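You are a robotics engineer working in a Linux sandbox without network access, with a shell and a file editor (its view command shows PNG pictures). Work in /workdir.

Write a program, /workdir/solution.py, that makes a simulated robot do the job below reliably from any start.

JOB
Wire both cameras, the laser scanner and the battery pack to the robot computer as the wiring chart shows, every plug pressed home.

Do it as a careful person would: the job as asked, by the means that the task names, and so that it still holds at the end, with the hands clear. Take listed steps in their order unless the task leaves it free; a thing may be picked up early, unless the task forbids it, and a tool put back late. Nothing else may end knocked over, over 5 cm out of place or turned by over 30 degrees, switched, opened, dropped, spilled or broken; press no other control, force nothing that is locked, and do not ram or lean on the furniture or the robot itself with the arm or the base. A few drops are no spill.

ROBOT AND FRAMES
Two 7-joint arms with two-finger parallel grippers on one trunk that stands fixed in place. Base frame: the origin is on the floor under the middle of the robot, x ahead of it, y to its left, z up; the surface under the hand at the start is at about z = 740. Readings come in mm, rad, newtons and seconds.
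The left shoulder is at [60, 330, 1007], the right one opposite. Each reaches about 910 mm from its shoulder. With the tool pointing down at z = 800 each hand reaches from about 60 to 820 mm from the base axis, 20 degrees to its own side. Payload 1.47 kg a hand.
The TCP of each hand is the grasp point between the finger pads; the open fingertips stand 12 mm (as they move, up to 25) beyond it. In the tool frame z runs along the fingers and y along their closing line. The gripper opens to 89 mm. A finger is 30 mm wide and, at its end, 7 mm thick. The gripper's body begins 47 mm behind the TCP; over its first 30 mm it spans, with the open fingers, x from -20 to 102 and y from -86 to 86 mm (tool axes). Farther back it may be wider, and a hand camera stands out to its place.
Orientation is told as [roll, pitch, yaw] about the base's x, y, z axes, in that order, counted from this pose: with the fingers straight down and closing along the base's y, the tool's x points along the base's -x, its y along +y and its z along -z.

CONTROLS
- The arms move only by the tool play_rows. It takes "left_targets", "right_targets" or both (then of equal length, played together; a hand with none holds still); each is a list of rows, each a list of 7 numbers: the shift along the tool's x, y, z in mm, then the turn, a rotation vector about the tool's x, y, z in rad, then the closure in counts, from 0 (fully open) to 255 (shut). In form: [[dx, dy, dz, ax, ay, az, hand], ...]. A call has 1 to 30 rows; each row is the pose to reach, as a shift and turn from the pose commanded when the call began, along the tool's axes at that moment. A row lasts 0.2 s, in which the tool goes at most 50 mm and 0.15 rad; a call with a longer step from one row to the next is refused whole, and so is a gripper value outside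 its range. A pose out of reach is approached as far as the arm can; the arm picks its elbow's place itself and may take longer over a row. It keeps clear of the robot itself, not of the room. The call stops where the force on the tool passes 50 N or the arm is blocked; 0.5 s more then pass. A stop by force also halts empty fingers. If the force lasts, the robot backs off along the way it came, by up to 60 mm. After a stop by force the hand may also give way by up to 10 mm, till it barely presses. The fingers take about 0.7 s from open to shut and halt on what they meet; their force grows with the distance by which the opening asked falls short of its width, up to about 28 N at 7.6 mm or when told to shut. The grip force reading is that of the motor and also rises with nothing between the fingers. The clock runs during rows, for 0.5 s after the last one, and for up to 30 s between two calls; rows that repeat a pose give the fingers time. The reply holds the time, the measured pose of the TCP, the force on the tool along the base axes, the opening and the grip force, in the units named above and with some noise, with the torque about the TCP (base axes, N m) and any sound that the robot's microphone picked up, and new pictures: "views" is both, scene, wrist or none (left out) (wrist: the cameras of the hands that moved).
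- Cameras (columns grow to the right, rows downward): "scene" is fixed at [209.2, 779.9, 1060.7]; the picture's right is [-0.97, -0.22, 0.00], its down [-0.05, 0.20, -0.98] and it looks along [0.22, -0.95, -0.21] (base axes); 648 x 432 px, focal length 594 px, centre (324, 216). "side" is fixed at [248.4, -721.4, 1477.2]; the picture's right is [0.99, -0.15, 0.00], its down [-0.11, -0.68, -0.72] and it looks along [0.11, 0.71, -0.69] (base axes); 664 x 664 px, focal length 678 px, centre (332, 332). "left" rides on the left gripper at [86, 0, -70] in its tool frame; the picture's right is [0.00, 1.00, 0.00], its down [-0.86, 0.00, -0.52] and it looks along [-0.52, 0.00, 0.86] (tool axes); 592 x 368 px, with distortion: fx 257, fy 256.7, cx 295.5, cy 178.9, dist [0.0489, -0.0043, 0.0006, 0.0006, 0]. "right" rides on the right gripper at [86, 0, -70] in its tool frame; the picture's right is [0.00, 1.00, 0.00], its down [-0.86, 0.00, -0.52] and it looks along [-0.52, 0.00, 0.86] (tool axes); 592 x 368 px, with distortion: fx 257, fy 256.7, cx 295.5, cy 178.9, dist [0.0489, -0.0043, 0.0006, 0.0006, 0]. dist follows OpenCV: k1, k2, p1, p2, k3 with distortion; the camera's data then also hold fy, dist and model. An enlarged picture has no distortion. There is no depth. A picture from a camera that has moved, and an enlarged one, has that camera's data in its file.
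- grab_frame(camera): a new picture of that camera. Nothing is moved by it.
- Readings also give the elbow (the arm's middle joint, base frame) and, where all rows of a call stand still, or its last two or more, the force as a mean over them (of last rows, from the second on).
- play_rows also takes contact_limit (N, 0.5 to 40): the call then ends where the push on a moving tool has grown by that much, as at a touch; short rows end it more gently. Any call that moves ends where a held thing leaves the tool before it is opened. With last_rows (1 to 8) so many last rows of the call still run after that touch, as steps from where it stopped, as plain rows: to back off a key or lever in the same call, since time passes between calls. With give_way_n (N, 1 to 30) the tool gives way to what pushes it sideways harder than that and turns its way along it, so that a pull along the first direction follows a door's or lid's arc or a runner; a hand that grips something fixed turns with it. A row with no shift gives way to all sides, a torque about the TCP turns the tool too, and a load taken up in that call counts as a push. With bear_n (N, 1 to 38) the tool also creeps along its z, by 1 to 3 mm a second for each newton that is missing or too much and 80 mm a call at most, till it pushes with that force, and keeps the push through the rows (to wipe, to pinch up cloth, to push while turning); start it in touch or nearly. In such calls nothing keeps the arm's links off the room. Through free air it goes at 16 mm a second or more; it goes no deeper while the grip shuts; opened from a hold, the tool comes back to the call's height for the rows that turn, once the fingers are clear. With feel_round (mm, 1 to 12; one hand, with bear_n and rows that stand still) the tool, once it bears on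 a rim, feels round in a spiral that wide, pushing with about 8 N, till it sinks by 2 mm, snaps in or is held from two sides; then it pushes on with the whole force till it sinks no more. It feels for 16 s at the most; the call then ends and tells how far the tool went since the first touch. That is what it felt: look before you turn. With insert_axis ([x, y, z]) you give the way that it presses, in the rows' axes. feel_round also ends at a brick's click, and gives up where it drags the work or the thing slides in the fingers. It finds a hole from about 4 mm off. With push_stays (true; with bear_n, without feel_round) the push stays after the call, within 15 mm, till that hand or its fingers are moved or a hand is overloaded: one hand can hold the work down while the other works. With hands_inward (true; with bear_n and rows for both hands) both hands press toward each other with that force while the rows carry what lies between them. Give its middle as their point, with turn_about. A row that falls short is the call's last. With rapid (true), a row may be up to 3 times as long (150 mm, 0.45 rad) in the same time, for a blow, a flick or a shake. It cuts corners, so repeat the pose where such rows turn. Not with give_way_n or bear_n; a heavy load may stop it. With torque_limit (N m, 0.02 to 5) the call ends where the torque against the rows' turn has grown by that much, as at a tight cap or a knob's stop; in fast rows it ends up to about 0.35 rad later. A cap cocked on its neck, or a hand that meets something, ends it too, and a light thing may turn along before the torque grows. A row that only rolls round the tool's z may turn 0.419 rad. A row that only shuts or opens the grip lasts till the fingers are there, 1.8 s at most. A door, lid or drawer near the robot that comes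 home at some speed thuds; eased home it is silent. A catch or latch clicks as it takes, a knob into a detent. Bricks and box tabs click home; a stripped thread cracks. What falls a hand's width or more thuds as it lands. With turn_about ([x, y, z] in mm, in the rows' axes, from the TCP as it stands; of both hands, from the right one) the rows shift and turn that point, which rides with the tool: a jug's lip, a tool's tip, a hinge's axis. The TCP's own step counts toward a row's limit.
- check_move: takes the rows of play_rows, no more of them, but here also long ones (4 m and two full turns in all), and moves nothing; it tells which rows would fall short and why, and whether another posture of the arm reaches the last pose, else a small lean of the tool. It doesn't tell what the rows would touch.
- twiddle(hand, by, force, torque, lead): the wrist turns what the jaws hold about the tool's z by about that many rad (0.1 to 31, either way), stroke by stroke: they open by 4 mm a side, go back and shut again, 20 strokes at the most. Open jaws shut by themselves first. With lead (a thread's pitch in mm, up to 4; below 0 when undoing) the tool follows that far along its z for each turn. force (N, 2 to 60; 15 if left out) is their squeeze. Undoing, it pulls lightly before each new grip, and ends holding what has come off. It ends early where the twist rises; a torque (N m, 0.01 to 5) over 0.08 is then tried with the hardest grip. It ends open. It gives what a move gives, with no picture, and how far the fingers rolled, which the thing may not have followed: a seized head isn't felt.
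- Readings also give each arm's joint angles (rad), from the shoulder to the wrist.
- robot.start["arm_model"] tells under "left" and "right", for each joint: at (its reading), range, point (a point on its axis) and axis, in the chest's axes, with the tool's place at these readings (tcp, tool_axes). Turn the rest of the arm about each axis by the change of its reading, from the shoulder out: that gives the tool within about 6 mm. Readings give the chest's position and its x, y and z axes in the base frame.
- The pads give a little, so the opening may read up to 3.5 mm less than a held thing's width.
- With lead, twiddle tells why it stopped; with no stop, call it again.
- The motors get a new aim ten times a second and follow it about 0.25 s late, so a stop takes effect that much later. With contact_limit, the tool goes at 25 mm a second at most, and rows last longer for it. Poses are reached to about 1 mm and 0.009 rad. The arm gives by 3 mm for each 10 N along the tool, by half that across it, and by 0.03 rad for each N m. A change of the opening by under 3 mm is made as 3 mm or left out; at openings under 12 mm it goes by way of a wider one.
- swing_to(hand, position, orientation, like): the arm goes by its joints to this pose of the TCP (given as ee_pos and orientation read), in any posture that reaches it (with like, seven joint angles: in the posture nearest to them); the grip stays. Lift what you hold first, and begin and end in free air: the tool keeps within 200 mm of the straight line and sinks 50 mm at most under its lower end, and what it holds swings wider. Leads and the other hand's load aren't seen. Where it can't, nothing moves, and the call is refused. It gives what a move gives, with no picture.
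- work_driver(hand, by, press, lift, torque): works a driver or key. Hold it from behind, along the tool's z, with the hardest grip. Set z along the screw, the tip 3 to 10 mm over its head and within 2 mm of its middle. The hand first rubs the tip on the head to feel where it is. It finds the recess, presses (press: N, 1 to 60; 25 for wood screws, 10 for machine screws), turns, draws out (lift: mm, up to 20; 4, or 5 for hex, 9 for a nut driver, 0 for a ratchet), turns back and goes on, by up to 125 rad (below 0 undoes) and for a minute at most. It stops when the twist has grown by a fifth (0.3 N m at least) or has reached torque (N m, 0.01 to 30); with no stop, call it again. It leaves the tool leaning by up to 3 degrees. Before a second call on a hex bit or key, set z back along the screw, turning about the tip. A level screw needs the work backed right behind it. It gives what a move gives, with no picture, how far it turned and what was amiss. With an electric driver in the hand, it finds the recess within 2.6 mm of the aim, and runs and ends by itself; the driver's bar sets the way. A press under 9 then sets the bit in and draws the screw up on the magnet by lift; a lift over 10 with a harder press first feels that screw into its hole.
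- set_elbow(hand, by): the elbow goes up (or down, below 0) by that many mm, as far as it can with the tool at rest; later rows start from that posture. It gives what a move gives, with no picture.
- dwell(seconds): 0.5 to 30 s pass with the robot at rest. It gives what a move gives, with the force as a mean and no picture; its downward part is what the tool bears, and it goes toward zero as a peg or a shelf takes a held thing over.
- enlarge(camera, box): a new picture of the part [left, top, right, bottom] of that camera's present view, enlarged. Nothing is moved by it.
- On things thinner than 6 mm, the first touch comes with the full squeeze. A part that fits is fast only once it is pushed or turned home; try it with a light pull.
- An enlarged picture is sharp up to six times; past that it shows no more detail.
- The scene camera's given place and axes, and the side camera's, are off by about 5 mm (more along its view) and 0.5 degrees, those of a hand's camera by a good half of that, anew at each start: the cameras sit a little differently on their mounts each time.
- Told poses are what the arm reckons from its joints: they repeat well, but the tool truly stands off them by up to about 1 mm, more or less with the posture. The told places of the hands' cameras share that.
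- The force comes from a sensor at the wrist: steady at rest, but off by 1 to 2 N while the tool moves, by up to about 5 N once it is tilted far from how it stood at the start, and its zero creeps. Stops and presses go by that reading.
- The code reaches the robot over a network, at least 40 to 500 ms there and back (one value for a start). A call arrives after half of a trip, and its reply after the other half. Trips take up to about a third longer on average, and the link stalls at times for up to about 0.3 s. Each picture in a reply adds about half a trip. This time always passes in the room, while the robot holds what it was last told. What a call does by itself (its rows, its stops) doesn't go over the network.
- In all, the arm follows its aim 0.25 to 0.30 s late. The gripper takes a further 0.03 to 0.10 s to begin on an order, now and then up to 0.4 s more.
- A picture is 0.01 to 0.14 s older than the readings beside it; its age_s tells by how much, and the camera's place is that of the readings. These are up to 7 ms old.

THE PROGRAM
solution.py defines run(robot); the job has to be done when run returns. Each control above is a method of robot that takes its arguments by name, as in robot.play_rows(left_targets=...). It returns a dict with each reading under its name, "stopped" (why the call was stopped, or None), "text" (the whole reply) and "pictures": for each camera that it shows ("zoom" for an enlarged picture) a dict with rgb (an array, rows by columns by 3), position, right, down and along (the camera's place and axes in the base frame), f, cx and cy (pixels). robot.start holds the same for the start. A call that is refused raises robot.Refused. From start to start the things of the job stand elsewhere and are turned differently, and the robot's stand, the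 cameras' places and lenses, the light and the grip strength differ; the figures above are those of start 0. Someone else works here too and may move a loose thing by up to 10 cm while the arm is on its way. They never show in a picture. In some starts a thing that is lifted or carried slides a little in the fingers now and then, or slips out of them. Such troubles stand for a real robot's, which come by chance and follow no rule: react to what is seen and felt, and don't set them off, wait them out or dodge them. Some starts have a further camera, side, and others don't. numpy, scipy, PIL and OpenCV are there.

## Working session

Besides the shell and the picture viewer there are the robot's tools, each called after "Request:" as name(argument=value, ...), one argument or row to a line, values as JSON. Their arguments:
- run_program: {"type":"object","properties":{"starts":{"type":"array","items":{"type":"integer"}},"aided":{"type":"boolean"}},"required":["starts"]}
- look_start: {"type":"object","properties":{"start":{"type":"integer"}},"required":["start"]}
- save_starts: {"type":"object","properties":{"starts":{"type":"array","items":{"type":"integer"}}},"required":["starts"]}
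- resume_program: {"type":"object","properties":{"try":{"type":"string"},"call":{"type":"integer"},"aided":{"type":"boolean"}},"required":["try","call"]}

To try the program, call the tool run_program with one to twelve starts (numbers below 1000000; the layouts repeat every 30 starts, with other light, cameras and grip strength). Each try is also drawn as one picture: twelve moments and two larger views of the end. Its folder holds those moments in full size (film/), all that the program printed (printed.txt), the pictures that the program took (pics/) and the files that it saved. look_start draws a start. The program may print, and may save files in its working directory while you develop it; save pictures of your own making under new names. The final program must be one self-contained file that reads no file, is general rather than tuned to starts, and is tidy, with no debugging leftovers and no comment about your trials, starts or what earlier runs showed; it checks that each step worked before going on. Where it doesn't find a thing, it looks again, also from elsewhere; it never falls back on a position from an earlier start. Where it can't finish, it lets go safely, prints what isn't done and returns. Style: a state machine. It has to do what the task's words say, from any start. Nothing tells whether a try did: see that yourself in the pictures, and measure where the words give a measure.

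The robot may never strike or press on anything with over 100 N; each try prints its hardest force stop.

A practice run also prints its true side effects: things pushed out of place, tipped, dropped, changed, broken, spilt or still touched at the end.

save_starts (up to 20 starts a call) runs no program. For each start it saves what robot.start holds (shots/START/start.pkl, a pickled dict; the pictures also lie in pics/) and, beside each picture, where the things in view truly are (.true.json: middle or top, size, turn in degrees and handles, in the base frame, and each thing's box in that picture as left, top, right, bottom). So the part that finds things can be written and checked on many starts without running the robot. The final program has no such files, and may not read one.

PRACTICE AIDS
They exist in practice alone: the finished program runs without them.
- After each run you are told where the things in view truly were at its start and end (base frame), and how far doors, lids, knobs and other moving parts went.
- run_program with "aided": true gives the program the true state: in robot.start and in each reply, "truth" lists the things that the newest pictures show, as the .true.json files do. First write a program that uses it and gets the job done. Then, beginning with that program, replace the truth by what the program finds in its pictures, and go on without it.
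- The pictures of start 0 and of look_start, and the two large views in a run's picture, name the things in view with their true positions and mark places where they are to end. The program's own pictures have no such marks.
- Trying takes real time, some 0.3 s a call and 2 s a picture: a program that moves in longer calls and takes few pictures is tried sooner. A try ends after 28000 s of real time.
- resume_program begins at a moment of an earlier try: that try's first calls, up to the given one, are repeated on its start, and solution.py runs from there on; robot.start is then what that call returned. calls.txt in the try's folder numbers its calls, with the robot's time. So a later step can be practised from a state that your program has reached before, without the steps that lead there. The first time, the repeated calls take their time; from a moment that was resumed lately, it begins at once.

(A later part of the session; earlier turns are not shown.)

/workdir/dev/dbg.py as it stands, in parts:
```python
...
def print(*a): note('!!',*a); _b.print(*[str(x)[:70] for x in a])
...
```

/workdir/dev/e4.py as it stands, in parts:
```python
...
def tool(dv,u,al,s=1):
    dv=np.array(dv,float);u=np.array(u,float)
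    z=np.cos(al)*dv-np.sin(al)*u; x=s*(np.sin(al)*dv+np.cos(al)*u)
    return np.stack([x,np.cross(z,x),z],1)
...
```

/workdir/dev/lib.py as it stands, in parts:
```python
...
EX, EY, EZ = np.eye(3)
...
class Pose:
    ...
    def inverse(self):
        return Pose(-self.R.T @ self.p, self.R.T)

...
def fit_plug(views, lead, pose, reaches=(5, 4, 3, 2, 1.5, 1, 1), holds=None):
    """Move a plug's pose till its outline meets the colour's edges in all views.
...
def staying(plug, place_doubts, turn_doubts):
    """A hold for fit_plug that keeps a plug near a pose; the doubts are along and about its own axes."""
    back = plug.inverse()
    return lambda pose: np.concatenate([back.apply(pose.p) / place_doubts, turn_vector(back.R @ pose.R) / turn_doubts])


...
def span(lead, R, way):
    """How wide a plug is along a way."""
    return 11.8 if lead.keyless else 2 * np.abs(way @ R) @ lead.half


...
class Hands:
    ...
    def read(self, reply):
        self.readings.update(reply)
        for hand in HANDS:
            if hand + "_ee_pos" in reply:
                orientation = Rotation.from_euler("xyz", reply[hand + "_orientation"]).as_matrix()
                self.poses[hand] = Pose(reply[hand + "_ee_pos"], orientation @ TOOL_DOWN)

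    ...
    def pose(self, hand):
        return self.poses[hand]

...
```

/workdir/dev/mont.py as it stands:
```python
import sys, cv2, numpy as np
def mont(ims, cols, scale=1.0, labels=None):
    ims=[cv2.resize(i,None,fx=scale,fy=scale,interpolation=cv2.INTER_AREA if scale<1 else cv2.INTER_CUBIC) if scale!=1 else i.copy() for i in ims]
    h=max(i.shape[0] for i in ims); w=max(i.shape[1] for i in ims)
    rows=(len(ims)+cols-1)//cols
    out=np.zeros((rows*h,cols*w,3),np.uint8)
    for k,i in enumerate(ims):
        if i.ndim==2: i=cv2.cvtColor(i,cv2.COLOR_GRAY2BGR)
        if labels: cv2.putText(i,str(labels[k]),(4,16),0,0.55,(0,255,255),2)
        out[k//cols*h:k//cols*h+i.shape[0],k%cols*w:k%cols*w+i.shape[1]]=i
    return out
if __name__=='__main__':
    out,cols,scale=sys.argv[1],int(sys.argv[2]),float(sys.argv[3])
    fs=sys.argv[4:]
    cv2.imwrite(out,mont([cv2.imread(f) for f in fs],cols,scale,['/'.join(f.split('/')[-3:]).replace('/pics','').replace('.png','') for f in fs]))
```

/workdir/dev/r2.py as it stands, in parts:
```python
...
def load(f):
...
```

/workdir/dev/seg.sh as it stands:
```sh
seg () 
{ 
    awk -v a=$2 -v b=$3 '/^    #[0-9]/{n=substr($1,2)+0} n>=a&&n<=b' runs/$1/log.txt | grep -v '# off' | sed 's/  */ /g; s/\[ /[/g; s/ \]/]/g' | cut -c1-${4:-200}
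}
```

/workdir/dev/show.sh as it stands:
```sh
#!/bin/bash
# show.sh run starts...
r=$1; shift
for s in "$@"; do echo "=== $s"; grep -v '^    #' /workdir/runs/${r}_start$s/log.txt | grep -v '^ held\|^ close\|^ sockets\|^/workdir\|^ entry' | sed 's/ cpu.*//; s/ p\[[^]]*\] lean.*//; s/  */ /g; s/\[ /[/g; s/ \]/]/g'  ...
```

View /workdir/runs/014_start17/film.png

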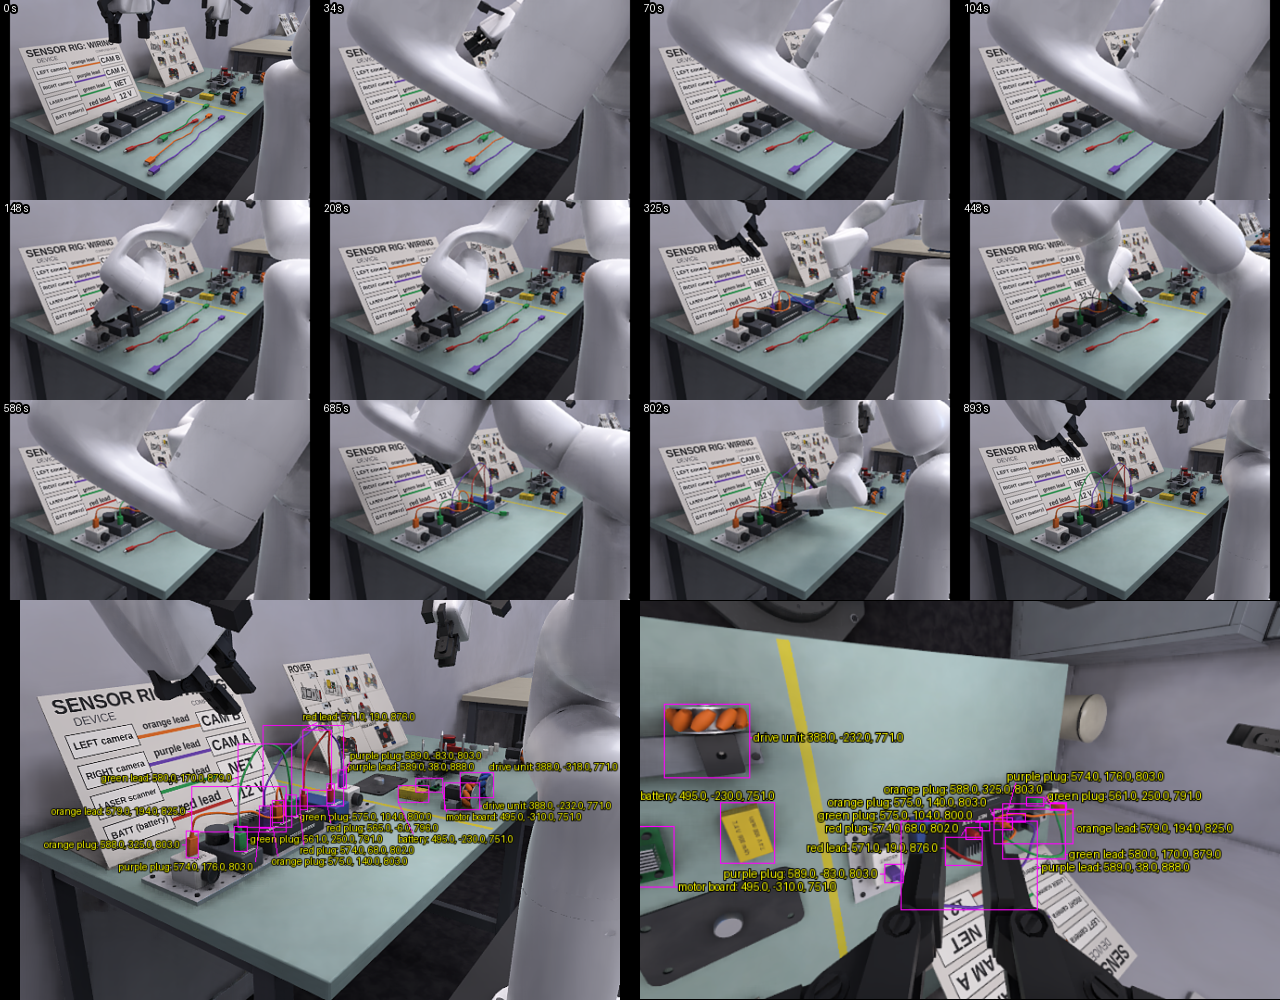

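```bash
cd /workdir && cat dev/q1.py | head -40; python dev/q1.py 014 v | cut -c1-170 | head -90
```

```text
import re,sys,glob,numpy as np
np.set_printoptions(precision=2,suppress=True,linewidth=200)
V=lambda s:np.array([float(x) for x in s.split()])
rows={}
for f in sorted(glob.glob(f'/workdir/runs/{sys.argv[1]}_start*/log.txt')):
    L=open(f).read().split('\n'); calls=[]; style=None; out=[]
    for i,l in enumerate(L):
        m=re.match(r' close .*cost([\d.]+) \((.*?)\) p\[(.*?)\].*true-est\[(.*?)\]',l)
        if m: style=m[2]; out.append(f'\n{f[-16:-8]} ({style}) c{m[1]} {V(m[3])[[0,2]]}')
        m=re.match(r' held p\[(.*?)\] lean(\S+) .* \[(\S+)\] true-est\[(.*?)\]',l)
        if m: out.append(f'| {V(m[1])[[0,2]]} {m[2]} s{m[3]} e{V(m[4])}')
        m=re.match(r' entry .*away \[(.*?)\]',l)
        if m: away=np.array([*V(m[1]),0])
        m=re.match(r'    #\d+ play_ (\w).* F\[(.*?)\] M',l)
        if m:
            o=re.match(r'    # off \[(.*?)\]',L[i+1]); 
            if o: calls.append((m[1],V(m[2]),V(o[1]),'snap' in l))
        if l.startswith(' press') and '@' in l and 'press 0' not in l:
            n=l.count('@'); C=calls[-n-1:]
            if 'SNAP' in l or 'back_out' in l:
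              M=np.array([away,np.cross([0,0,1],away),[0,0,1]]).T
              for h,F,o,sn in C[1:]:
                if not sn: rows.setdefault((style,h),[]).append([*((F-C[0][1])@M),*(o@M)])
    if len(sys.argv)>2: print(re.sub(r' +',' ',' '.join(out)).replace('[ ','[').replace(' ]',']'))
for k,r in sorted(rows.items()):
    r=np.array(r); C=np.linalg.lstsq(r[:,:3],r[:,3:],rcond=None)[0]; print(k,len(r),'away',C[:,0],'across',C[:,1],'up',C[:,2],'res',(r[:,3:]-r[:,:3]@C).std(0))

_start14 (-1, 80) c0.7 [-4.5 22.3] | [-4.1 23.1] -79.9 s0.92 e[0.3 0.4 -0.1] | [-3.9 23.] -80.3 s0.98 e[-0.5 -0.6 -0.5] 
_start14 (-1, 72) c0.1 [-4.6 21.7] | [-1.9 21.6] -73.0 s0.96 e[-1. 1.1 -1.7] | [-1.4 21.2] -73.8 s0.91 e[0.7 -0.3 -3.] 
_start14 (-1, 72) c0.0 [-3.5 24.5] | [-3.8 24.8] -71.3 s0.78 e[-0.1 -0.9 0.] | [-3.8 24.8] -72.3 s0.97 e[-0.1 0.1 -0.2] 
_start14 (-1, 62) c1.5 [-2.5 24.6] | [-3. 24.2] -63.6 s0.99 e[0.1 -1.1 0.2] | [-2.9 24.2] -64.5 s0.99 e[-0.2 0.3 0.9] 
_start14 (1, 55) c5.8 [-1.1 28.5] | [-2.2 28.7] 55.0 s0.74 e[0.1 0.4 0.2] | [-2.5 28.9] 54.9 s0.83 e[-0.8 0.5 0.2] 
_start14 (-1, 72) c0.6 [-3.2 25.5] | [-3. 26.] -72.0 s0.86 e[-0.3 -0.3 -0.1] | [-2.6 25.9] -72.7 s0.95 e[0.1 -0. -0.6] 
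_start14 (-1, 72) c0.6 [-3.2 25.5] | [-2.6 26.] -71.4 s0.97 e[-0. -0.4 0.7] | [-2.8 26.3] -71.5 s0.96 e[-0. -0.4 -0.1] 
_start14 (-1, 72) c0.6 [-3.2 25.5] | [-3.3 26.4] -71.3 s0.98 e[-0. 0.2 0.6] | [-3.2 26.4] -71.6 s0.98 e[-0.2 -0.6 -0.2]

_start16 (-1, 80) c0.7 [-4.5 22.3] | [-4.3 22.7] -80.5 s0.89 e[-0.5 0.2 -0.6] | [-3.9 22.5] -81.3 s0.9 e[0.3 -0.1 0.6] 
_start16 (-1, 72) c1.0 [-4.1 23.2] 
_start16 (1, 35) c2.7 [-4.1 24.8] | [-4.4 24.8] 35.3 s0.69 e[0.8 0.6 -0.7] | [-4.8 25.] 35.4 s0.71 e[0.7 1.2 -0.6] 
_start16 (-1, 62) c2.0 [-1.4 26.8] | [-0.9 27.1] -61.9 s1.0 e[0.1 -0.7 -0.6] | [-0.9 27.2] -62.6 s0.94 e[0.3 -0.6 -0.5] 
_start16 (-1, 72) c0.0 [-3.6 24.1] | [-4. 25.2] -71.3 s0.62 e[0.4 0.3 -0.4] | [-3.8 25.2] -71.5 s0.98 e[0.2 -0.8 0.4] 
_start16 (-1, 72) c0.6 [-3.2 25.5] | [-3.2 26.2] -72.1 s0.78 e[0.2 0.3 0.5] | [-3. 26.1] -72.5 s0.91 e[1.3 -1.4 -0.3] 
_start16 (1, 63) c6.2 [1.2 27.5] | [1.3 28.9] 63.1 s0.94 e[-0.9 0.1 0.3] 
_start16 (1, 55) c5.8 [-1.1 28.5] | [-1.6 29.1] 54.8 s0.82 e[0.4 0.1 -0.7] | [-2.1 29.4] 54.8 s0.77 e[-0.5 0.3 -0.8] 
_start16 (-1, 72) c0.6 [-3.2 25.5] | [-3. 26.1] -72.1 s0.95 e[0.4 0.3 -0.4] | [-3. 26.] -72.2 s0.96 e[0.7 -0.1 0.5] 
_start16 (-1, 72) c0.6 [-3.2 25.5] | [-3.3 25.9] -72.0 s0.95 e[-0.2 -0.6 -0.2] | [-3.1 25.9] -71.9 s0.98 e[0.6 -0.1 0.4]

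_start17 (1, 35) c2.5 [-7.5 26.9] | [-7.8 27.] 34.8 s0.92 e[1.5 -0.5 0.6] | [-6.7 29.1] 35.1 s0.95 e[0.3 -0.6 0.1] 
_start17 (1, 45) c4.4 [-4.9 29.] | [-5.8 29.5] 44.9 s0.67 e[0.6 0.8 1.2] | [-6.5 30.] 44.8 s0.72 e[-2.1 1.3 0.6] | [-6.8 30.3] 44.9 s0.78 e[-3.3 0.7 0.3] | [-7.1 30.6] 45
_start17 (1, 45) c2.9 [-4.4 28.4] | [-5.2 28.6] 45.0 s0.91 e[1.6 -1. 0.6] | [-5.3 28.8] 45.2 s0.73 e[0.1 -0.3 -0.1] 
_start17 (-1, 72) c0.6 [-3.2 25.5] | [-3.7 25.9] -71.7 s0.93 e[1.2 -1.1 -0.] | [-3.5 25.9] -71.8 s0.99 e[0.7 -0.8 -0.5] 
_start17 (-1, 80) c1.2 [-3.7 25.3] | [-3.7 25.6] -79.1 s0.92 e[1.1 -0.3 0.1] | [-3.6 25.5] -79.4 s0.84 e[1.4 -0.4 -0.3] 
_start17 (1, 35) c2.5 [-3.7 24.2] | [-2.5 26.5] 35.3 s0.48 e[-0.8 -0.6 -1.8] 
_start17 (1, 35) c2.5 [-3.3 24.] 
_start17 (-1, 72) c6.5 [-3.4 24.8] | [-2.5 23.3] -74.8 s0.78 e[0.6 -2.6 -1.5] 
_start17 (1, 55) c6.7 [-0.7 27.9] | [0.2 28.5] 55.6 s0.72 e[0.1 -0.7 0.8] 
_start17 (-1, 80) c0.7 [-4.5 22.3] | [-4.3 22.7] -80.4 s0.94 e[1.2 0.1 -0.2] | [-3.8 22.4] -81.0 s0.86 e[1.2 -0.4 0.] 
_start17 (1, 35) c4.3 [-7. 26.9] | [-8.3 28.4] 35.2 s0.63 e[0.9 1.3 0.4] | [-8.1 29.2] 35.3 s0.76 e[0.1 1.2 0.5] 
_start17 (-1, 72) c0.0 [-3.5 24.5] 
_start17 (-1, 72) c0.0 [-3.5 24.5] | [-3.2 25.9] -71.4 s0.96 e[0. 0.4 0.6] | [-3.2 25.9] -71.7 s0.98 e[-1.2 0.8 0.] 
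_start17 (1, 45) c0.1 [-1.4 25.5] | [-1.7 26.1] 45.3 s0.44 e[-0.9 0.7 0.7]

_start18 (-1, 80) c0.7 [-4.5 22.3] | [-4.6 23.1] -80.1 s0.88 e[-0.5 0.7 -0.1] | [-4.4 23.] -80.3 s0.87 e[-0.4 -0.2 -0.3] 
_start18 (-1, 72) c0.1 [-4.6 21.7] | [-4.2 21.1] -72.9 s0.97 e[-0.2 -0.3 0.2] | [-4. 21.] -73.4 s0.98 e[-0.7 -0.8 0.1] 
_start18 (-1, 72) c0.0 [-3.5 24.5] | [-2.9 25.3] -71.7 s0.99 e[-0.1 -0.1 -0.3] | [-2.6 25.] -72.6 s0.98 e[0.1 -0.3 -0.9] 
_start18 (1, 55) c0.2 [0.8 25.7] | [0.8 25.9] 54.8 s0.95 e[-0.2 0.5 1.3] | [0.4 26.1] 54.9 s0.63 e[-2.1 0.1 -0.2] 
_start18 (-1, 72) c0.6 [-3.2 25.5] | [-3. 26.] -71.8 s0.92 e[0.3 0.1 0.2] | [-2.8 25.9] -72.3 s0.94 e[-0.8 -0.5 0.] 
_start18 (-1, 72) c0.6 [-3.2 25.5] | [-3.2 26.2] -71.8 s0.93 e[0.4 -0.5 -0.3] | [-3.1 26.2] -71.8 s0.99 e[-0.1 -0.3 0.1] 
_start18 (-1, 72) c0.6 [-3.2 25.5] | [-2.4 26.1] -71.7 s0.99 e[0.2 -0.8 0.5] | [-2.3 26.] -71.9 s0.95 e[-0.6 -0.5 0.4] 
_start18 (-1, 72) c0.6 [-3.2 25.5] | [-3.1 26.] -71.4 s0.94 e[-0. -0. 0.1] | [-3.2 26.1] -71.5 s0.89 e[0.1 0.1 -0.3]

_start19 (-1, 80) c0.7 [-4.5 22.3] | [-4.7 22.9] -80.6 s0.85 e[-0.4 -0.8 0.7] | [-4.3 22.8] -81.3 s0.89 e[0.3 -0.3 -0.8] 
_start19 (1, 35) c3.9 [-6.1 26.2] | [-6.1 26.5] 34.7 s0.78 e[0.1 -0. 0.1] | [-6.3 26.8] 34.8 s0.83 e[0.1 0.8 -0.1] 
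_start19 (-1, 80) c0.9 [-3.5 26.4] | [-3.6 27.1] -80.0 s0.96 e[-0.5 -0.9 0.6] | [-3.6 27.1] -80.1 s0.98 e[0.2 -0.2 -0.1] 
_start19 (1, 55) c0.0 [1.3 25.] | [0.8 25.1] 54.9 s0.83 e[-1. 0.8 0.6] | [0.6 25.7] 54.7 s0.65 e[-2.8 1.2 -0.5] 
_start19 (-1, 72) c0.6 [-3.2 25.5] | [-2.7 26.3] -71.4 s0.78 e[-0.7 1.2 -0.5] | [-2.6 26.4] -71.7 s0.91 e[-1.1 0.2 -0.5] 
_start19 (-1, 72) c1.0 [-3. 25.8] | [-2.7 25.8] -72.1 s0.95 e[-0.4 -0.7 0.4] | [-2.6 25.6] -73.2 s0.98 e[1.2 0.1 -1.2] 
_start19 (1, 35) c2.5 [-7.5 26.9] | [-8.2 28.4] 35.5 s0.74 e[0.3 0.5 0.6] | [-8.7 28.9] 35.8 s0.79 e[-1.7 0. 0.3] 
_start19 (-1, 72) c0.6 [-3.2 25.5] | [-3.4 26.3] -71.0 s0.98 e[-0.6 0.8 0.7] | [-3.2 26.2] -71.1 s0.96 e[-1. 1.2 -0.4]

_start20 (-1, 80) c0.7 [-4.5 22.3] | [-4.2 23.] -80.4 s0.96 e[0.9 0.1 -0.3] | [-3.8 22.8] -80.8 s0.85 e[0. -0. -0.3] 
_start20 (1, 35) c3.9 [-6.1 26.2] | [-6. 27.3] 34.8 s0.75 e[-0.3 1.1 0.8] | [-6.2 27.5] 34.9 s0.75 e[-1. 1.7 0.4] 
_start20 (-1, 72) c0.0 [-3.5 24.5] | [-3.2 25.] -71.9 s0.98 e[0. -0. -0.4] | [-2.5 24.6] -73.5 s0.97 e[0.3 -0.4 -1.] 
_start20 (-1, 72) c0.0 [-4.3 21.8] | [-4.2 22.5] -72.5 s0.64 e[1.5 0.6 1.] | [-3.8 22.3] -73.4 s0.97 e[-0.9 0.6 0.6] 
_start20 (-1, 72) c0.6 [-3.2 25.5] | [-2.7 26.1] -71.2 s0.97 e[0.1 1.3 1.2] | [-2.8 26.2] -71.5 s0.94 e[-1.1 0.8 0.5] 
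_start20 (-1, 72) c0.6 [-3.2 25.5] | [-1.9 25.8] -72.4 s0.92 e[0.1 -0. 0.] | [-1.7 25.5] -73.5 s0.99 e[0.4 0.2 -0.3] 
_start20 (1, 35) c2.5 [-7.5 26.9] | [-8.3 27.5] 34.9 s0.68 e[0.2 0.9 0.3] | [-8.9 28.] 35.0 s0.77 e[-1.6 1.6 1.2] 
_start20 (-1, 72) c0.6 [-3.2 25.5] | [-3. 25.9] -70.6 s0.94 e[-0.3 1.2 0.2] | [-4.8 25.] -73.2 s0.93 e[-0.9 0.8 -1.8]

_start21 (1, 45) c1.1 [-3.7 27.7] | [-4.1 28.3] 44.9 s0.76 e[-0.3 0.1 0.6] | [-4.4 28.7] 44.9 s0.74 e[-1.4 -0.3 0.7] 
_start21 (1, 55) c0.0 [1.3 25.] | [0.8 25.6] 55.2 s0.91 e[-0.5 -0.2 0.3] | [0.4 25.9] 55.3 s0.65 e[-1.3 0.2 -0.5] 
_start21 (-1, 72) c0.1 [-3.3 25.1] | [-2.8 26.1] -71.2 s0.98 e[-0.1 0.3 0.2] | [-2.7 25.9] -71.4 s0.92 e[-0.1 -0.1 -0.4] 
_start21 (1, 45) c2.9 [-4.4 28.4] | [-5. 28.9] 45.1 s0.84 e[0.5 0.5 0.7] | [-5.3 29.] 45.5 s0.88 e[-1.1 0.2 0.] 
_start21 (-1, 80) c0.7 [-4.5 22.3] | [-3.9 22.6] -80.0 s0.93 e[-0.5 -0.2 0.8] | [-3.7 22.5] -80.4 s0.88 e[-0.6 -0.1 -0.6] 
_start21 (-1, 72) c0.0 [-4.6 21.7] | [-2. 21.9] -73.4 s0.78 e[-1.7 0.5 -1.] | [-1.3 21.4] -74.5 s0.94 e[0.5 -0.4 -2.2] 
_start21 (1, 45) c1.9 [-3.5 27.6] | [-4. 28.8] 44.5 s0.6 e[0.7 0.2 -1.1] | [-4.3 29.2] 44.6 s0.71 e[-0.4 0.5 -0.] 
_start21 (1, 35) c4.6 [-8.6 27.7] | [-8.5 28.6] 35.0 s0.99 e[-0.2 0.6 1.6] 
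_start21 (1, 35) c4.6 [-8.6 27.7] | [-8.3 27.9] 35.4 s0.97 e[0.3 1.3 1.3] 
_start21 (-1, 72) c0.6 [-3.2 25.5] | [-3.7 26.4] -71.3 s0.95 e[0.3 0.6 0.4] | [-3.8 26.5] -71.7 s0.94 e[-1. 0.4 0.9]

_start22 (-1, 80) c0.7 [-4.5 22.3] | [-4.4 22.6] -80.1 s0.92 e[-0.2 -0. 0.1] | [-4.2 22.6] -80.4 s0.97 e[0.2 -0.3 0.1] 
_start22 (-1, 72) c0.1 [-4.6 21.7] | [-4.7 22.2] -72.5 s0.63 e[-0.1 0.3 0.1] | [-4.7 22.2] -73.0 s0.99 e[0.1 0.4 0.8] 
_start22 (1, 35) c1.3 [-6.7 26.4] | [-7.2 27.] 35.3 s0.66 e[-0.6 -0.1 0.6] | [-7.5 27.2] 35.2 s0.63 e[-1.2 0.5 0.4] 
_start22 (-1, 62) c1.0 [-2.9 23.9] | [-2.7 24.6] -61.8 s0.97 e[0.3 -0.4 0.9] | [-2.5 24.6] -62.1 s0.99 e[-0.7 0.5 0.8] 
_start22 (-1, 72) c0.6 [-3.2 25.5] | [-2.9 25.8] -71.6 s0.75 e[0.3 0.2 -0.7] | [-2.7 25.7] -71.9 s0.92 e[0.2 0.6 -0.4] 
_start22 (-1, 72) c0.6 [-3.2 25.5] | [-3. 26.2] -71.3 s0.96 e[-0.3 0.2 -0.1] | [-3. 26.4] -71.3 s0.99 e[-0.3 -0.3 0.6] 
_start22 (-1, 72) c0.6 [-3.2 25.5] | [-2.5 25.6] -71.8 s0.99 e[0.6 0.1 0.2] | [-2.3 25.4] -71.8 s0.94 e[0.3 0.3 -0.7] 
_start22 (-1, 72) c0.6 [-3.2 25.5] | [-2.6 25.6] -71.6 s0.94 e[0. 0.2 -0.4] | [-2.5 25.6] -71.7 s0.99 e[-0.4 -0.3 -0.]
('-1, 62', 'l') 13 away [ 0.19 -0.19 -0.15] across [0.08 0.05 0.02] up [ 0.3  -0.02  0.57] res [0.33 0.17 0.64]
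('-1, 62', 'r') 8 away [-0.22  0.06 -0.11] across [-0.43  0.15 -0.26] up [ 1.16 -0.56  0.77] res [0.17 0.17 0.16]
('-1, 72', 'l') 52 away [ 0.36 -0.11 -0.22] across [0.05 0.27 0.12] up [-0.12  0.68  0.64] res [0.49 0.4  0.64]
('-1, 72', 'r') 132 away [ 0.29  0.07 -0.17] across [-0.04  0.21 -0.16] up [ 0.07 -0.47  0.67] res [0.59 0.41 1.08]
('-1, 80', 'l') 19 away [ 0.42 -0.1  -0.2 ] across [-0.01  0.21  0.21] up [0.31 1.06 0.72] res [0.39 0.24 0.72]
('-1, 80', 'r') 41 away [ 0.34  0.15 -0.2 ] across [ 0.06  0.22 -0.17] up [-0.12 -0.75  0.67] res [0.4  0.28 1.02]
('1, 35', 'l') 21 away [ 0.28  0.35 -0.14] across [0.15 0.35 0.21] up [0.06 0.53 0.79] res [0.24 0.3  0.5 ]
('1, 35', 'r') 41 away [ 0.22 -0.04 -0.13] across [-0.04 -0.22 -0.14] up [-0.11 -0.05  0.68] res [0.37 0.72 0.94]
```

```bash
cd /workdir && grep -v '^    #' runs/014_start17/log.txt | grep -B5 '^!!' | sed 's/  */ /g; s/\[ /[/g; s/ \]/]/g' | cut -c1-190 | head -40;  grep -v '^    #' runs/014_start21/log.txt | grep -B4 '^!! c' | sed 's/  */ /g; s/\[ /[/g; s/ \]/]/g' | cut -c1-190; grep -v '^    #' runs/014_start16/log.txt | grep -B4 '^!! t' | sed 's/  */ /g; s/\[ /[/g; s/ \]/]/g' | cut -c1-190
```

```text
 standing green None [0.0, 0.0] true-est[-91.5 -92.5 -50.6] d034
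 plug green p[-92.8 -109.7 751.7] d[-43 -87 -24] roll91 [0.9, 0.82] true-est[2. 0.5 -1.4] d036
#322 TASK green NET left y-110 plan11.9 grasp2.5 (1, 35) p[-2. 0. 23.1] lean35.0 yaw0.0 roll80.0 cpu1.8
 close p[-91. -110.8 751.2] d[-44 -87 -22] roll90 cost2.5 (1, 35) p[-3.7 0. 24.2] lean35.0 yaw0.0 roll80.0 [0.9] true-est[0.2 1.6 -1.] d038
 held p[-2.5 0. 26.5] lean35.3 yaw0.1 roll-89.7 area 127 gap 12.0 [0.48] true-est[-0.8 -0.6 -1.8] d039
!! carry: the left arm finds no way
#339 DONE lay_down
 plug green p[-95.9 -116.4 751.5] d[-43 -87 -24] roll91 [0.94, 0.9] true-est[1. 0.2 -1.3] d040
#349 TASK green NET left y-116 plan13.1 grasp5.5 (1, 35) p[-2.3 0. 23.3] lean35.0 yaw0.0 roll80.0 cpu1.7
 close p[-95.2 -117.8 751.1] d[-44 -87 -23] roll90 cost2.5 (1, 35) p[-3.3 0. 24.] lean35.0 yaw0.0 roll80.0 [0.82] true-est[0.3 1.6 -0.8] d042
 fail d043 [[0.38]] true-est[0.6 1.8 -1.3]
!! take: the green plug is not seen in the hand
#362 DONE lay_down
 plug green p[-96.2 -117.1 751.1] d[-43 -88 -21] roll91 [0.93, 0.89] true-est[1.4 -0. -0.9] d044
#371 TASK green NET right y-117 plan13.9 grasp6.5 (-1, 72) p[-3.5 -0. 24.4] lean-72.0 yaw-0.0 roll58.0 cpu1.7
 close p[-96. -116.5 750.1] d[-43 -88 -22] roll90 cost6.5 (-1, 72) p[-3.4 -0. 24.8] lean-72.0 yaw-0.0 roll58.0 [0.98] true-est[1.1 -0.6 0.1] d046
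 held p[-2.5 0.1 23.3] lean-74.8 yaw-0.1 roll-89.6 area 176 gap 12.0 [0.78] true-est[0.6 -2.6 -1.5] d047
!! carry: the right arm finds no way
#386 DONE lay_down
 plug green p[-96.2 -119.4 751.3] d[-36 -90 -25] roll93 [0.89, 0.74] true-est[1.2 0.3 -1.] d048
#397 TASK green NET right y-119 plan11.6 grasp6.7 (1, 55) p[-0.7 0. 27.9] lean55.0 yaw0.0 roll58.0 cpu1.6
 close p[-96.4 -119.2 750.8] d[-36 -90 -25] roll91 cost6.7 (1, 55) p[-0.7 0. 27.9] lean55.0 yaw0.0 roll58.0 [0.98] true-est[1.4 0. -0.5] d050
 held p[0.2 -0. 28.5] lean55.6 yaw-0.0 roll89.9 area 65 gap 12.0 [0.72] true-est[0.1 -0.7 0.8] d051
!! carry: the right arm finds no way
--
#519 DONE fetch
#523 DONE lay_down
 plug green p[-191.5 72.2 746.5] d[-93 37 0] roll1 [0.84, 0.79] true-est[1.3 0.7 -1.6] d068
#532 TASK green NET left y72 plan5.6 grasp0.0 (-1, 72) p[-3.6 0. 24.1] lean-72.0 yaw0.0 roll0.0 cpu1.4
 close p[-190.9 72.8 744.8] d[-93 37 0] roll0 cost0.0 (-1, 72) p[-3.5 0. 24.5] lean-72.0 yaw0.0 roll-0.0 [0.84] true-est[0.7 0.2 0.] d070
!! take: the green plug is not in the hand
--
 standing orange [-1.7 -3.6 1.4] [0.51, 0.85] true-est[0.4 -2.5 -0.7] d102
 standing orange [-0.3 -0.2 0.2] [0.31, 0.78] true-est[1.4 -0.5 -0.7] d104
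 standing purple [-1.3 -0.8 0.6] [0.78, 0.62] true-est[0.4 -0.5 -0.7] d106
 standing purple [-1. 0.1 0.1] [0.87, 0.92] true-est[1.4 -0.5 -0.7] d108
INSPECT home ['12 V', 'BATT', 'CAM A', 'CAM B', 'LASER', 'LEFT', 'NET', 'RIGHT']
!! All eight plugs are home.
#432 TASK purple CAM A left y-146 plan34.4 grasp4.5 (1, 35) p[-8.2 0. 27.4] lean35.0 yaw0.0 roll70.0 cpu1.0
#432 DONE search
 close p[-239. -147.1 748.7] d[-95 -32 -3] roll90 cost4.6 (1, 35) p[-8.6 0. 27.7] lean35.0 yaw0.0 roll70.0 [0.97] true-est[0.7 -0. -0.3] d068
 held p[-8.5 -0. 28.6] lean35.0 yaw0.1 roll89.2 area 67 gap 9.9 [0.99] true-est[-0.2 0.6 1.6] d069
!! carry: the left arm finds no way
--
 plug purple p[-239.3 -149.2 749.1] d[-94 -33 -4] roll90 [0.71, 0.68] true-est[-0. -0.9 -0.7] d070
#459 TASK purple CAM A left y-149 plan34.7 grasp7.5 (1, 35) p[-8.2 0. 27.4] lean35.0 yaw0.0 roll70.0 cpu0.8
 close p[-239.4 -150.3 748.9] d[-94 -33 -4] roll90 cost4.6 (1, 35) p[-8.6 0. 27.7] lean35.0 yaw0.0 roll70.0 [0.96] true-est[0.1 0.2 -0.5] d072
 held p[-8.3 -0.1 27.9] lean35.4 yaw-0.2 roll89.1 area 75 gap 9.9 [0.97] true-est[0.3 1.3 1.3] d073
!! carry: the left arm finds no way
 plug red p[-66.7 141.2 752.7] d[-49 71 -51] roll16 [0.58, 0.8] true-est[0.3 -0.2 -0.4] d008
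#72 TASK red BATT right y141 plan3.2 grasp0.9 (-1, 72) p[-4.3 0. 22.9] lean-72.0 yaw0.0 roll48.4 cpu3.2
 close p[-66.6 141.7 753.2] d[-49 72 -50] roll16 cost1.0 (-1, 72) p[-4.1 0. 23.2] lean-72.0 yaw0.0 roll48.0 [0.98] true-est[0.2 -0.7 -0.8] d010
 fail d011 [[0.44]] true-est[0.5 -0.4 -1.2]
!! take: the red plug is not seen in the hand
--
 plug orange p[-208.4 121.9 744.5] d[-99 -10 0] roll1 [0.94, 0.96] true-est[0.6 0.9 -0.4] d036
#256 TASK orange LEFT left y122 plan9.9 grasp4.9 (1, 63) p[1.4 0. 27.1] lean63.0 yaw0.0 roll0.0 cpu1.4
 close p[-207.4 123. 744.1] d[-99 -11 0] roll-0 cost6.2 (1, 63) p[1.2 0. 27.5] lean63.0 yaw0.0 roll0.0 [0.99] true-est[-0.4 -0.2 0.] d038
 held p[1.3 -0. 28.9] lean63.1 yaw-0.0 roll-1.0 area 12 gap 16.8 [0.94] true-est[-0.9 0.1 0.3] d039
!! take: the fingers have too little of the orange plug
```

```bash
cd /workdir && python dev/mont.py /tmp/m.jpg 3 0.72 runs/014_start16/d011_* runs/014_start17/d043_* runs/014_start17/d039_* runs/014_start17/d013_* $(ls runs/014_start14/d*held.jpg | sed -n 4p) $(ls runs/014_start19/d*held.jpg | sed -n 8p)
```

```text
(no output)
```

View /tmp/m.jpg

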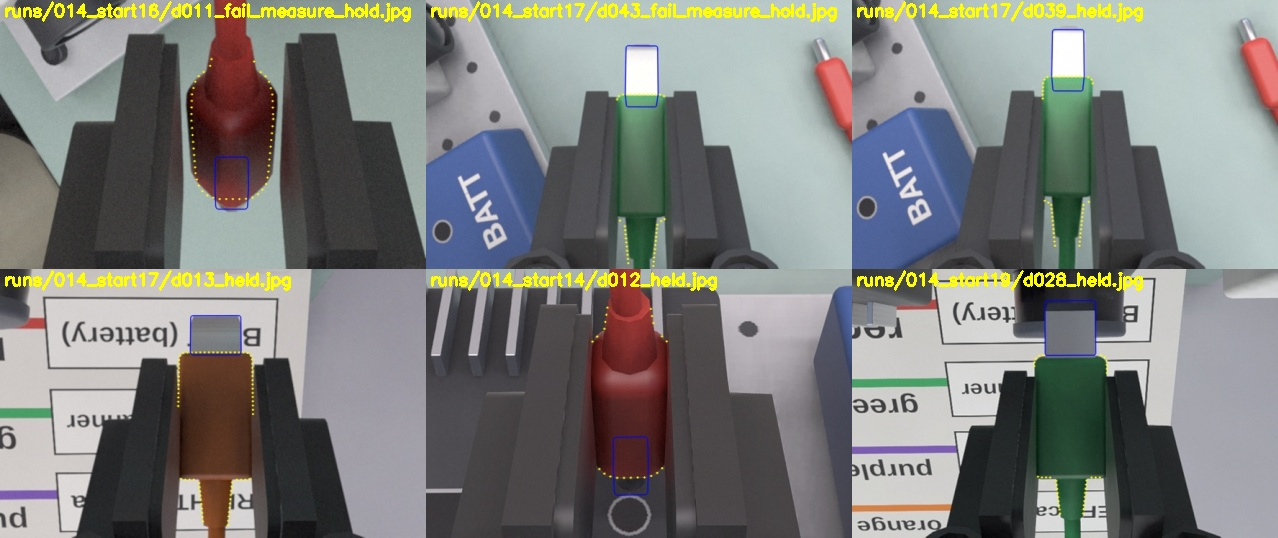

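```bash
cd /workdir/dev && cat > r3.py <<'EOF'
from r2 import *
import os
groups=[]
for d in sorted(glob.glob('../runs/01[34]_start*')):
    g=None
    for f in sorted(glob.glob(d+'/k*')):
        if 'close' in f: g=[]; groups.append(g)
        elif 'held' in f and g is not None:
            K=load(f); K['f']=f; L=K['lead']; P=K['pose']; c=P.p+P.R[:,0]*(L.depth-10)/2
            T=[np.array(t['centre']) for t in K['truth'] or [] if t['name']==L.name+' plug']
            if T:
                K['true']=min(T,key=lambda t:np.linalg.norm(t-c))
                if np.linalg.norm(K['true']-c)<6: g.append(K)
def fh(view,lead,start,prior,tool,gap,sa,st,sr=0.035):
    closing=tool.R[:,1]; stays=staying(prior,[sa,1.2,st],[0.3,sr,0.035])
    def holds(pose): return np.array([(pose.p-tool.p)@closing/0.4,pose.R[:,0]@closing/0.02,(span(lead,pose.R,closing)-gap)/0.5,*stays(pose)])
    return fit_plug([view],lead,start,holds=holds)
np.set_printoptions(precision=2)
for name,chain,sa,st,sr in (('chain',1,2.5,1.2,.035),('anch',0,2.5,1.2,.035),('anch.6',0,2.5,.6,.035),('anch.35',0,2.5,.35,.035),('a1.2',0,1.2,1.2,.035),('a.8',0,.8,1.2,.035),('a1.2r',0,1.2,1.2,.015)):
    R={}
    for g in groups:
        if not g: continue
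        h0=h=g[0]['tool'].inverse()*g[0]['before']
        if abs(h0.R[1,1])<.7 and not g[0]['lead'].keyless: continue
        for n,K in enumerate(g[:2]):
            L=K['lead']; T=K['tool']; P,sh=fh(K['views'][0],L,T*h,T*(h if chain else h0),T,K['gap'],sa,st,sr); h=T.inverse()*P
            e=(K['true']-P.p-P.R[:,0]*(L.depth-10)/2)@T.R; ax=h.R[:,0]; th=np.cross(ax,EY); th*=np.sign(th@(np.array([86,0,-70])-h.p))
            if n==1: R.setdefault((int(np.sign(ax[0])),L.keyless),[]).append([e@ax,e@th,e[1],sh[0]])
    print(name,*[f"\n   {k} n{len(v)} mean{np.mean(v,0)} sd{np.std(v,0)[:3]} max{np.abs(v).max(0)[:3]}" for k,v in sorted(R.items())])
EOF
OMP_NUM_THREADS=1 python r3.py
```

```text
chain 
   (-1, False) n51 mean[0.21 0.   0.02 0.96] sd[0.66 0.71 0.51] max[2.49 1.4  1.39] 
   (-1, True) n21 mean[ 0.4  -0.21  0.18  0.9 ] sd[1.06 0.64 0.28] max[3.02 1.27 1.04] 
   (1, False) n22 mean[-0.14  1.08  0.35  0.76] sd[0.45 0.73 0.49] max[1.19 2.8  1.51] 
   (1, True) n4 mean[-0.06  0.24  1.09  0.76] sd[0.43 0.81 0.23] max[0.59 1.5  1.26]
anch 
   (-1, False) n51 mean[ 0.3  -0.05  0.02  0.96] sd[0.69 0.71 0.5 ] max[3.25 1.87 1.41] 
   (-1, True) n21 mean[ 0.38 -0.21  0.18  0.89] sd[0.97 0.59 0.28] max[2.76 1.24 1.05] 
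   (1, False) n22 mean[-0.1   0.64  0.35  0.73] sd[0.44 0.64 0.49] max[1.04 2.03 1.52] 
   (1, True) n4 mean[ 0.02 -0.06  1.1   0.74] sd[0.43 0.82 0.23] max[0.66 1.26 1.25]
anch.6 
   (-1, False) n51 mean[ 0.32 -0.06  0.02  0.95] sd[0.65 0.71 0.51] max[2.62 1.85 1.44] 
   (-1, True) n21 mean[ 0.29 -0.15  0.18  0.89] sd[1.12 0.61 0.28] max[3.38 1.33 1.04] 
   (1, False) n22 mean[-0.11  0.29  0.34  0.71] sd[0.39 0.61 0.48] max[0.85 1.61 1.51] 
   (1, True) n4 mean[ 0.02 -0.06  1.09  0.74] sd[0.43 0.82 0.23] max[0.66 1.25 1.25]
anch.35 
   (-1, False) n51 mean[ 0.33 -0.06  0.02  0.95] sd[0.69 0.72 0.5 ] max[2.4  2.   1.45] 
   (-1, True) n21 mean[ 0.25 -0.12  0.18  0.88] sd[1.21 0.64 0.28] max[3.67 1.42 1.04] 
   (1, False) n22 mean[-0.1   0.2   0.34  0.7 ] sd[0.38 0.62 0.48] max[0.8  1.52 1.51] 
   (1, True) n4 mean[ 0.01 -0.06  1.09  0.73] sd[0.43 0.81 0.23] max[0.65 1.24 1.28]
a1.2 
   (-1, False) n51 mean[ 0.28 -0.05  0.02  0.95] sd[1.03 0.84 0.5 ] max[6.02 3.57 1.41] 
   (-1, True) n21 mean[ 0.04 -0.01  0.18  0.88] sd[0.69 0.52 0.28] max[1.39 1.04 1.04] 
   (1, False) n22 mean[-0.11  0.62  0.35  0.73] sd[0.42 0.67 0.49] max[1.04 2.12 1.52] 
   (1, True) n4 mean[ 0.05 -0.15  1.1   0.73] sd[0.4  0.76 0.24] max[0.65 1.06 1.28]
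a.8 
   (-1, False) n51 mean[ 0.28 -0.04  0.02  0.95] sd[1.21 0.91 0.5 ] max[7.33 4.31 1.42] 
   (-1, True) n21 mean[-0.1   0.08  0.18  0.86] sd[0.62 0.5  0.28] max[1.21 0.99 1.04] 
   (1, False) n22 mean[-0.11  0.59  0.35  0.73] sd[0.41 0.72 0.49] max[1.03 2.12 1.52] 
   (1, True) n4 mean[ 0.11 -0.29  1.09  0.72] sd[0.36 0.64 0.23] max[0.63 0.9  1.23]
a1.2r 
   (-1, False) n51 mean[ 0.33 -0.08  0.03  0.92] sd[1.01 0.83 0.49] max[5.66 3.39 1.4 ] 
   (-1, True) n21 mean[ 0.05 -0.09  0.18  0.84] sd[0.69 0.52 0.28] max[1.54 1.14 1.01] 
   (1, False) n22 mean[-0.12  0.62  0.35  0.73] sd[0.41 0.67 0.49] max[1.04 2.12 1.51] 
   (1, True) n4 mean[ 0.05 -0.16  1.12  0.72] sd[0.4  0.73 0.26] max[0.64 1.   1.32]
```

```bash
cd /workdir/dev && python - <<'EOF'
s=open('r3.py').read()
s=s.replace("*stays(pose)])","*rob(stays(pose))])").replace("def fh(","rob=lambda r:np.append(r[:3]/(1+r[:3]@r[:3]/K2)**PW,r[3:])\ndef fh(")
s=s[:s.index("for name,chain")]+"for name,chain,sa,st,sr,K2,PW in (('A',0,1.0,.6,.035,1,.3),('B',0,1.0,.5,.035,2,.35),('C',0,.8,.5,.035,1,.35),('D',0,1.2,.6,.035,2,.3)):"+s[s.index("\n    R={}"):]
open('r3b.py','w').write(s)
EOF
OMP_NUM_THREADS=1 python r3b.py
```

```text
A 
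   (-1, False) n51 mean[ 0.24 -0.02  0.02  0.96] sd[0.62 0.67 0.51] max[2.23 1.75 1.41] 
   (-1, True) n21 mean[ 0.19 -0.08  0.18  0.89] sd[1.   0.55 0.28] max[2.77 1.12 1.04] 
   (1, False) n22 mean[-0.02  0.3   0.36  0.73] sd[0.61 1.4  0.5 ] max[1.92 4.9  1.52] 
   (1, True) n4 mean[0.   0.03 1.1  0.75] sd[0.42 0.79 0.24] max[0.61 1.31 1.25]
B 
   (-1, False) n51 mean[ 0.25 -0.02  0.02  0.96] sd[0.59 0.66 0.51] max[1.97 1.82 1.42] 
   (-1, True) n21 mean[ 0.18 -0.08  0.18  0.89] sd[1.02 0.56 0.28] max[2.88 1.19 1.04] 
   (1, False) n22 mean[-0.11  0.26  0.34  0.7 ] sd[0.38 0.61 0.48] max[0.84 1.6  1.51] 
   (1, True) n4 mean[ 0.03 -0.06  1.09  0.74] sd[0.41 0.8  0.23] max[0.63 1.22 1.25]
C 
   (-1, False) n51 mean[ 0.23 -0.01  0.01  0.95] sd[0.61 0.66 0.51] max[2.37 1.77 1.41] 
   (-1, True) n21 mean[ 0.23 -0.1   0.18  0.89] sd[1.14 0.59 0.28] max[3.11 1.17 1.04] 
   (1, False) n22 mean[-0.14  0.75  0.35  0.75] sd[0.48 1.21 0.49] max[1.43 4.81 1.52] 
   (1, True) n4 mean[-0.01  0.1   1.1   0.75] sd[0.42 0.86 0.24] max[0.6  1.5  1.28]
D 
   (-1, False) n51 mean[ 0.27 -0.03  0.02  0.96] sd[0.61 0.68 0.51] max[1.95 1.78 1.4 ] 
   (-1, True) n21 mean[ 0.18 -0.08  0.18  0.89] sd[0.97 0.55 0.28] max[2.77 1.17 1.04] 
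   (1, False) n22 mean[-0.09  0.3   0.35  0.71] sd[0.39 0.61 0.48] max[0.86 1.63 1.51] 
   (1, True) n4 mean[ 0.02 -0.06  1.1   0.74] sd[0.42 0.79 0.23] max[0.63 1.2  1.25]
```

```bash
cd /workdir && . dev/seg.sh; seg 014_start17 539 545 170; for s in 14 16 17 18 19 20 21 22; do echo -n "$s: "; grep -B8 -m1 '^INSPECT' runs/014_start$s/log.txt | grep standing | sed 's/  */ /g; s/\[ /[/g; s/ \]/]/g; s/ true-est.*d/ d/; s/ standing //; s/^\(.\)[a-z]*/\1/' | tr '\n' ' '; echo; done; dev/show.sh 014 14 16 18 19 20 22 | grep -c 'press 1 SNAP';  dev/show.sh 014 14 16 18 19 20 22 | grep  'MISS\|PUSH\|REFUSED\|press [2-9]'
```

```text
 #539 play_ l t741 p[392. 190.6 800.] q[-0.9 0.8 1.4 2.3 -0.8 1.2 0.6] F[-0.2 0.3 0.1] M[-5. -2. 1.] gap24.0 
 close p[-190.9 72.8 744.8] d[-93 37 0] roll0 cost0.0 (-1, 72) p[-3.5 0. 24.5] lean-72.0 yaw0.0 roll-0.0 [0.84] true-est[0.7 0.2 0.] d070
 #541 play_ l t743 p[393.4 191.4 782.2] q[-0.9 0.8 1.3 2.3 -0.8 1.2 0.6] F[-0.2 0.4 0.2] M[-5. -2. 1.] gap24.0 
 #542 play_ l t745 p[392.4 191.3 769.1] q[-0.9 0.8 1.3 2.3 -0.8 1.1 0.6] F[-0.2 0.3 1.5] M[-8. -6. 1.] gap24.0 
 #543 play_ l t747 p[392.5 191. 769.2] q[-0.9 0.8 1.3 2.3 -0.8 1.1 0.6] F[-0.6 0.7 3.4] M[-5. 0. 1.] gap16.8 
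 #544 play_ l t749 p[392.9 191.4 850.] q[-1. 0.7 1.6 2.3 -0.7 1.3 0.6] F[-0.3 0.1 -0.1] M[-2. -1. 0.] gap0.0 stopped in row 7 (left hand): the held thing left the tool; t
!! take: the green plug is not in the hand
 #545 play_ l t750 p[393. 191.4 849.9] q[-1. 0.7 1.6 2.3 -0.7 1.3 0.6] F[-0.2 0.2 0.4] M[-3. -3. -1.] gap24.0 
14: o [-0.7 0.7 -0.1] [0.84, 0.8] d059 p [-0.3 0.1 -0.2] [0.85, 0.89] d061 p [-0.3 0.6 -0.3] [0.92, 0.38] d063 
16: o [-1. -0.3 -1.] [0.42, 0.71] d067 p [0.2 0. -1.] [0.66, 0.46] d069 p [-0.3 -0.2 -1.] [0.71, 0.64] d071 
17: o [-0.4 -1.3 0.3] [0.82, 0.67] d084 p [-1.1 -1.1 0.5] [0.55, 0.72] d086 p [-0.4 -0. 0.] [0.75, 0.81] d088 
18: o [0.3 -1. -0.7] [0.62, 0.84] d061 p [0.7 0.3 -1.] [0.87, 0.46] d063 p [0.2 -0.7 -0.6] [0.89, 0.77] d065 
19: o [-0.4 -0.2 1.1] [0.31, 0.23] d063 p [-0.2 -0.5 1.1] [0.43, 0.42] d065 p [-0.8 0.4 1.5] [0.74, 0.39] d067 
20: o [-0.8 0.2 0.5] [0.87, 0.89] d059 p [-0.6 0.8 0.6] [0.72, 0.49] d061 p [-0.2 0. 0.6] [0.81, 0.89] d063 
21: o [-0.6 -0. 0.2] [0.61, 0.58] d089 p [-1. 0.9 0.3] [0.5, 0.33] d091 p [-0.7 -0. 0.2] [0.65, 0.68] d093 
22: o [-0.9 -0.9 -0.1] [0.27, 0.55] d059 p [-1. -0.2 0.1] [0.64, 0.43] d061 p [-1.1 -0.6 0.1] [0.6, 0.55] d063 
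47
 REFUSED right [-1.28, -0.5, 1.28, 2.57, 1.36, 0.95, 1.42] [-0.76, 0.47, 1.38, 2.41, 1.52, -0.72, 1.86]
 press 1 MISS at [-0.1 -0.7 2.3] 0.6@5 0.5@9 0.6@12 end [-0. -0.4] [-0.3 -1.1]
 press 2 MISS at [1.3 -0.4 2.5] 0.6@6 0.6@9 0.6@12 end [2. -0.4] [-0.1 -0.6]
 press 3 SNAP at [-1.2 0. 3.1] 1.5@3 2.8@6 4.1@8 4.6@10 5.5@13 9.4@11 end [-1.2 0.2] [-1.4 -0.5]
 REFUSED right [-0.87, -0.28, 0.98, 2.61, 1.11, 0.66, 1.57] [-0.74, 0.49, 1.36, 2.39, 1.53, -0.74, 1.85]
```

```bash
cd /workdir && for s in 14 16 17 18 19 20 21 22; do echo -n "$s: "; grep -v '^    #' runs/014_start$s/log.txt | grep -B8 -m1 '^INSPECT' | grep standing | sed 's/  */ /g; s/\[ /[/g; s/ \]/]/g; s/ \[[0-9.]*, .* d/ d/; s/ standing //; s/^\(.\)[a-z]*/\1/; s/\[[^ ]* [^ ]* //; s/\]//' | tr '\n' '|'; echo; done; grep -v '^    #' runs/014_start17/log.txt | grep -A6 -m1 '^INSPECT' | cut -c1-170
```

```text
14: r 0.1 d049|r 0.1 d051|g -0.4 d053|g -0.3 d055|o -0.3 d057|o -0.1 d059|p -0.2 d061|p -0.3 d063|
16: r -0.6 d057|r -0.5 d059|g -1. d061|g -1. d063|o -1. d065|o -1. d067|p -1. d069|p -1. d071|
17: r None d076|r 0.6 d078|g 0.2 d080|o 1.3 d082|o 0.3 d084|p 0.5 d086|p 0. d088|
18: r -0.3 d051|r -0.4 d053|g -0.6 d055|g -0.8 d057|o -0.6 d059|o -0.7 d061|p -1. d063|p -0.6 d065|
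19: r 1.7 d053|r 1.4 d055|g 1.2 d057|g 1.3 d059|o 1.3 d061|o 1.1 d063|p 1.1 d065|p 1.5 d067|
20: r 0.8 d049|r 0.9 d051|g 0.3 d053|g 0.6 d055|o 0.1 d057|o 0.5 d059|p 0.6 d061|p 0.6 d063|
21: r 0.6 d079|r 1. d081|g 0.2 d083|g 0.1 d085|o 0.2 d087|o 0.2 d089|p 0.3 d091|p 0.2 d093|
22: r 0.8 d049|r 0.6 d051|g -0.1 d053|g 0.2 d055|o 0.1 d057|o -0.1 d059|p 0.1 d061|p 0.1 d063|
INSPECT home ['12 V', 'BATT', 'CAM A', 'CAM B', 'LASER', 'LEFT', 'RIGHT']
#609 TASK green NONE cpu0.0
  standing green [-0.2  0.   1.3] [0.6, 0.83] true-est[ 1.4 -0.5  0.3] d090
#622 TASK green NET STANDING left y-18 plan11.2 grasp6.1 (1, 45) p[-1.4  0.  25.5] lean45.0 yaw0.0 roll0.0 cpu2.1
#622 DONE search
 close p[  1.  -19.3 801.8] d[   2    0 -100] roll170 cost0.1 (1, 45) p[-1.4  0.  25.5] lean45.0 yaw0.0 roll0.0 [0.61] true-est[0.4 0.9 0.5] d092
 held p[-1.7  0.  26.1] lean45.3 yaw-0.1 roll-1.2 area 85 gap 16.8 [0.44] true-est[-0.9  0.7  0.7] d093
```

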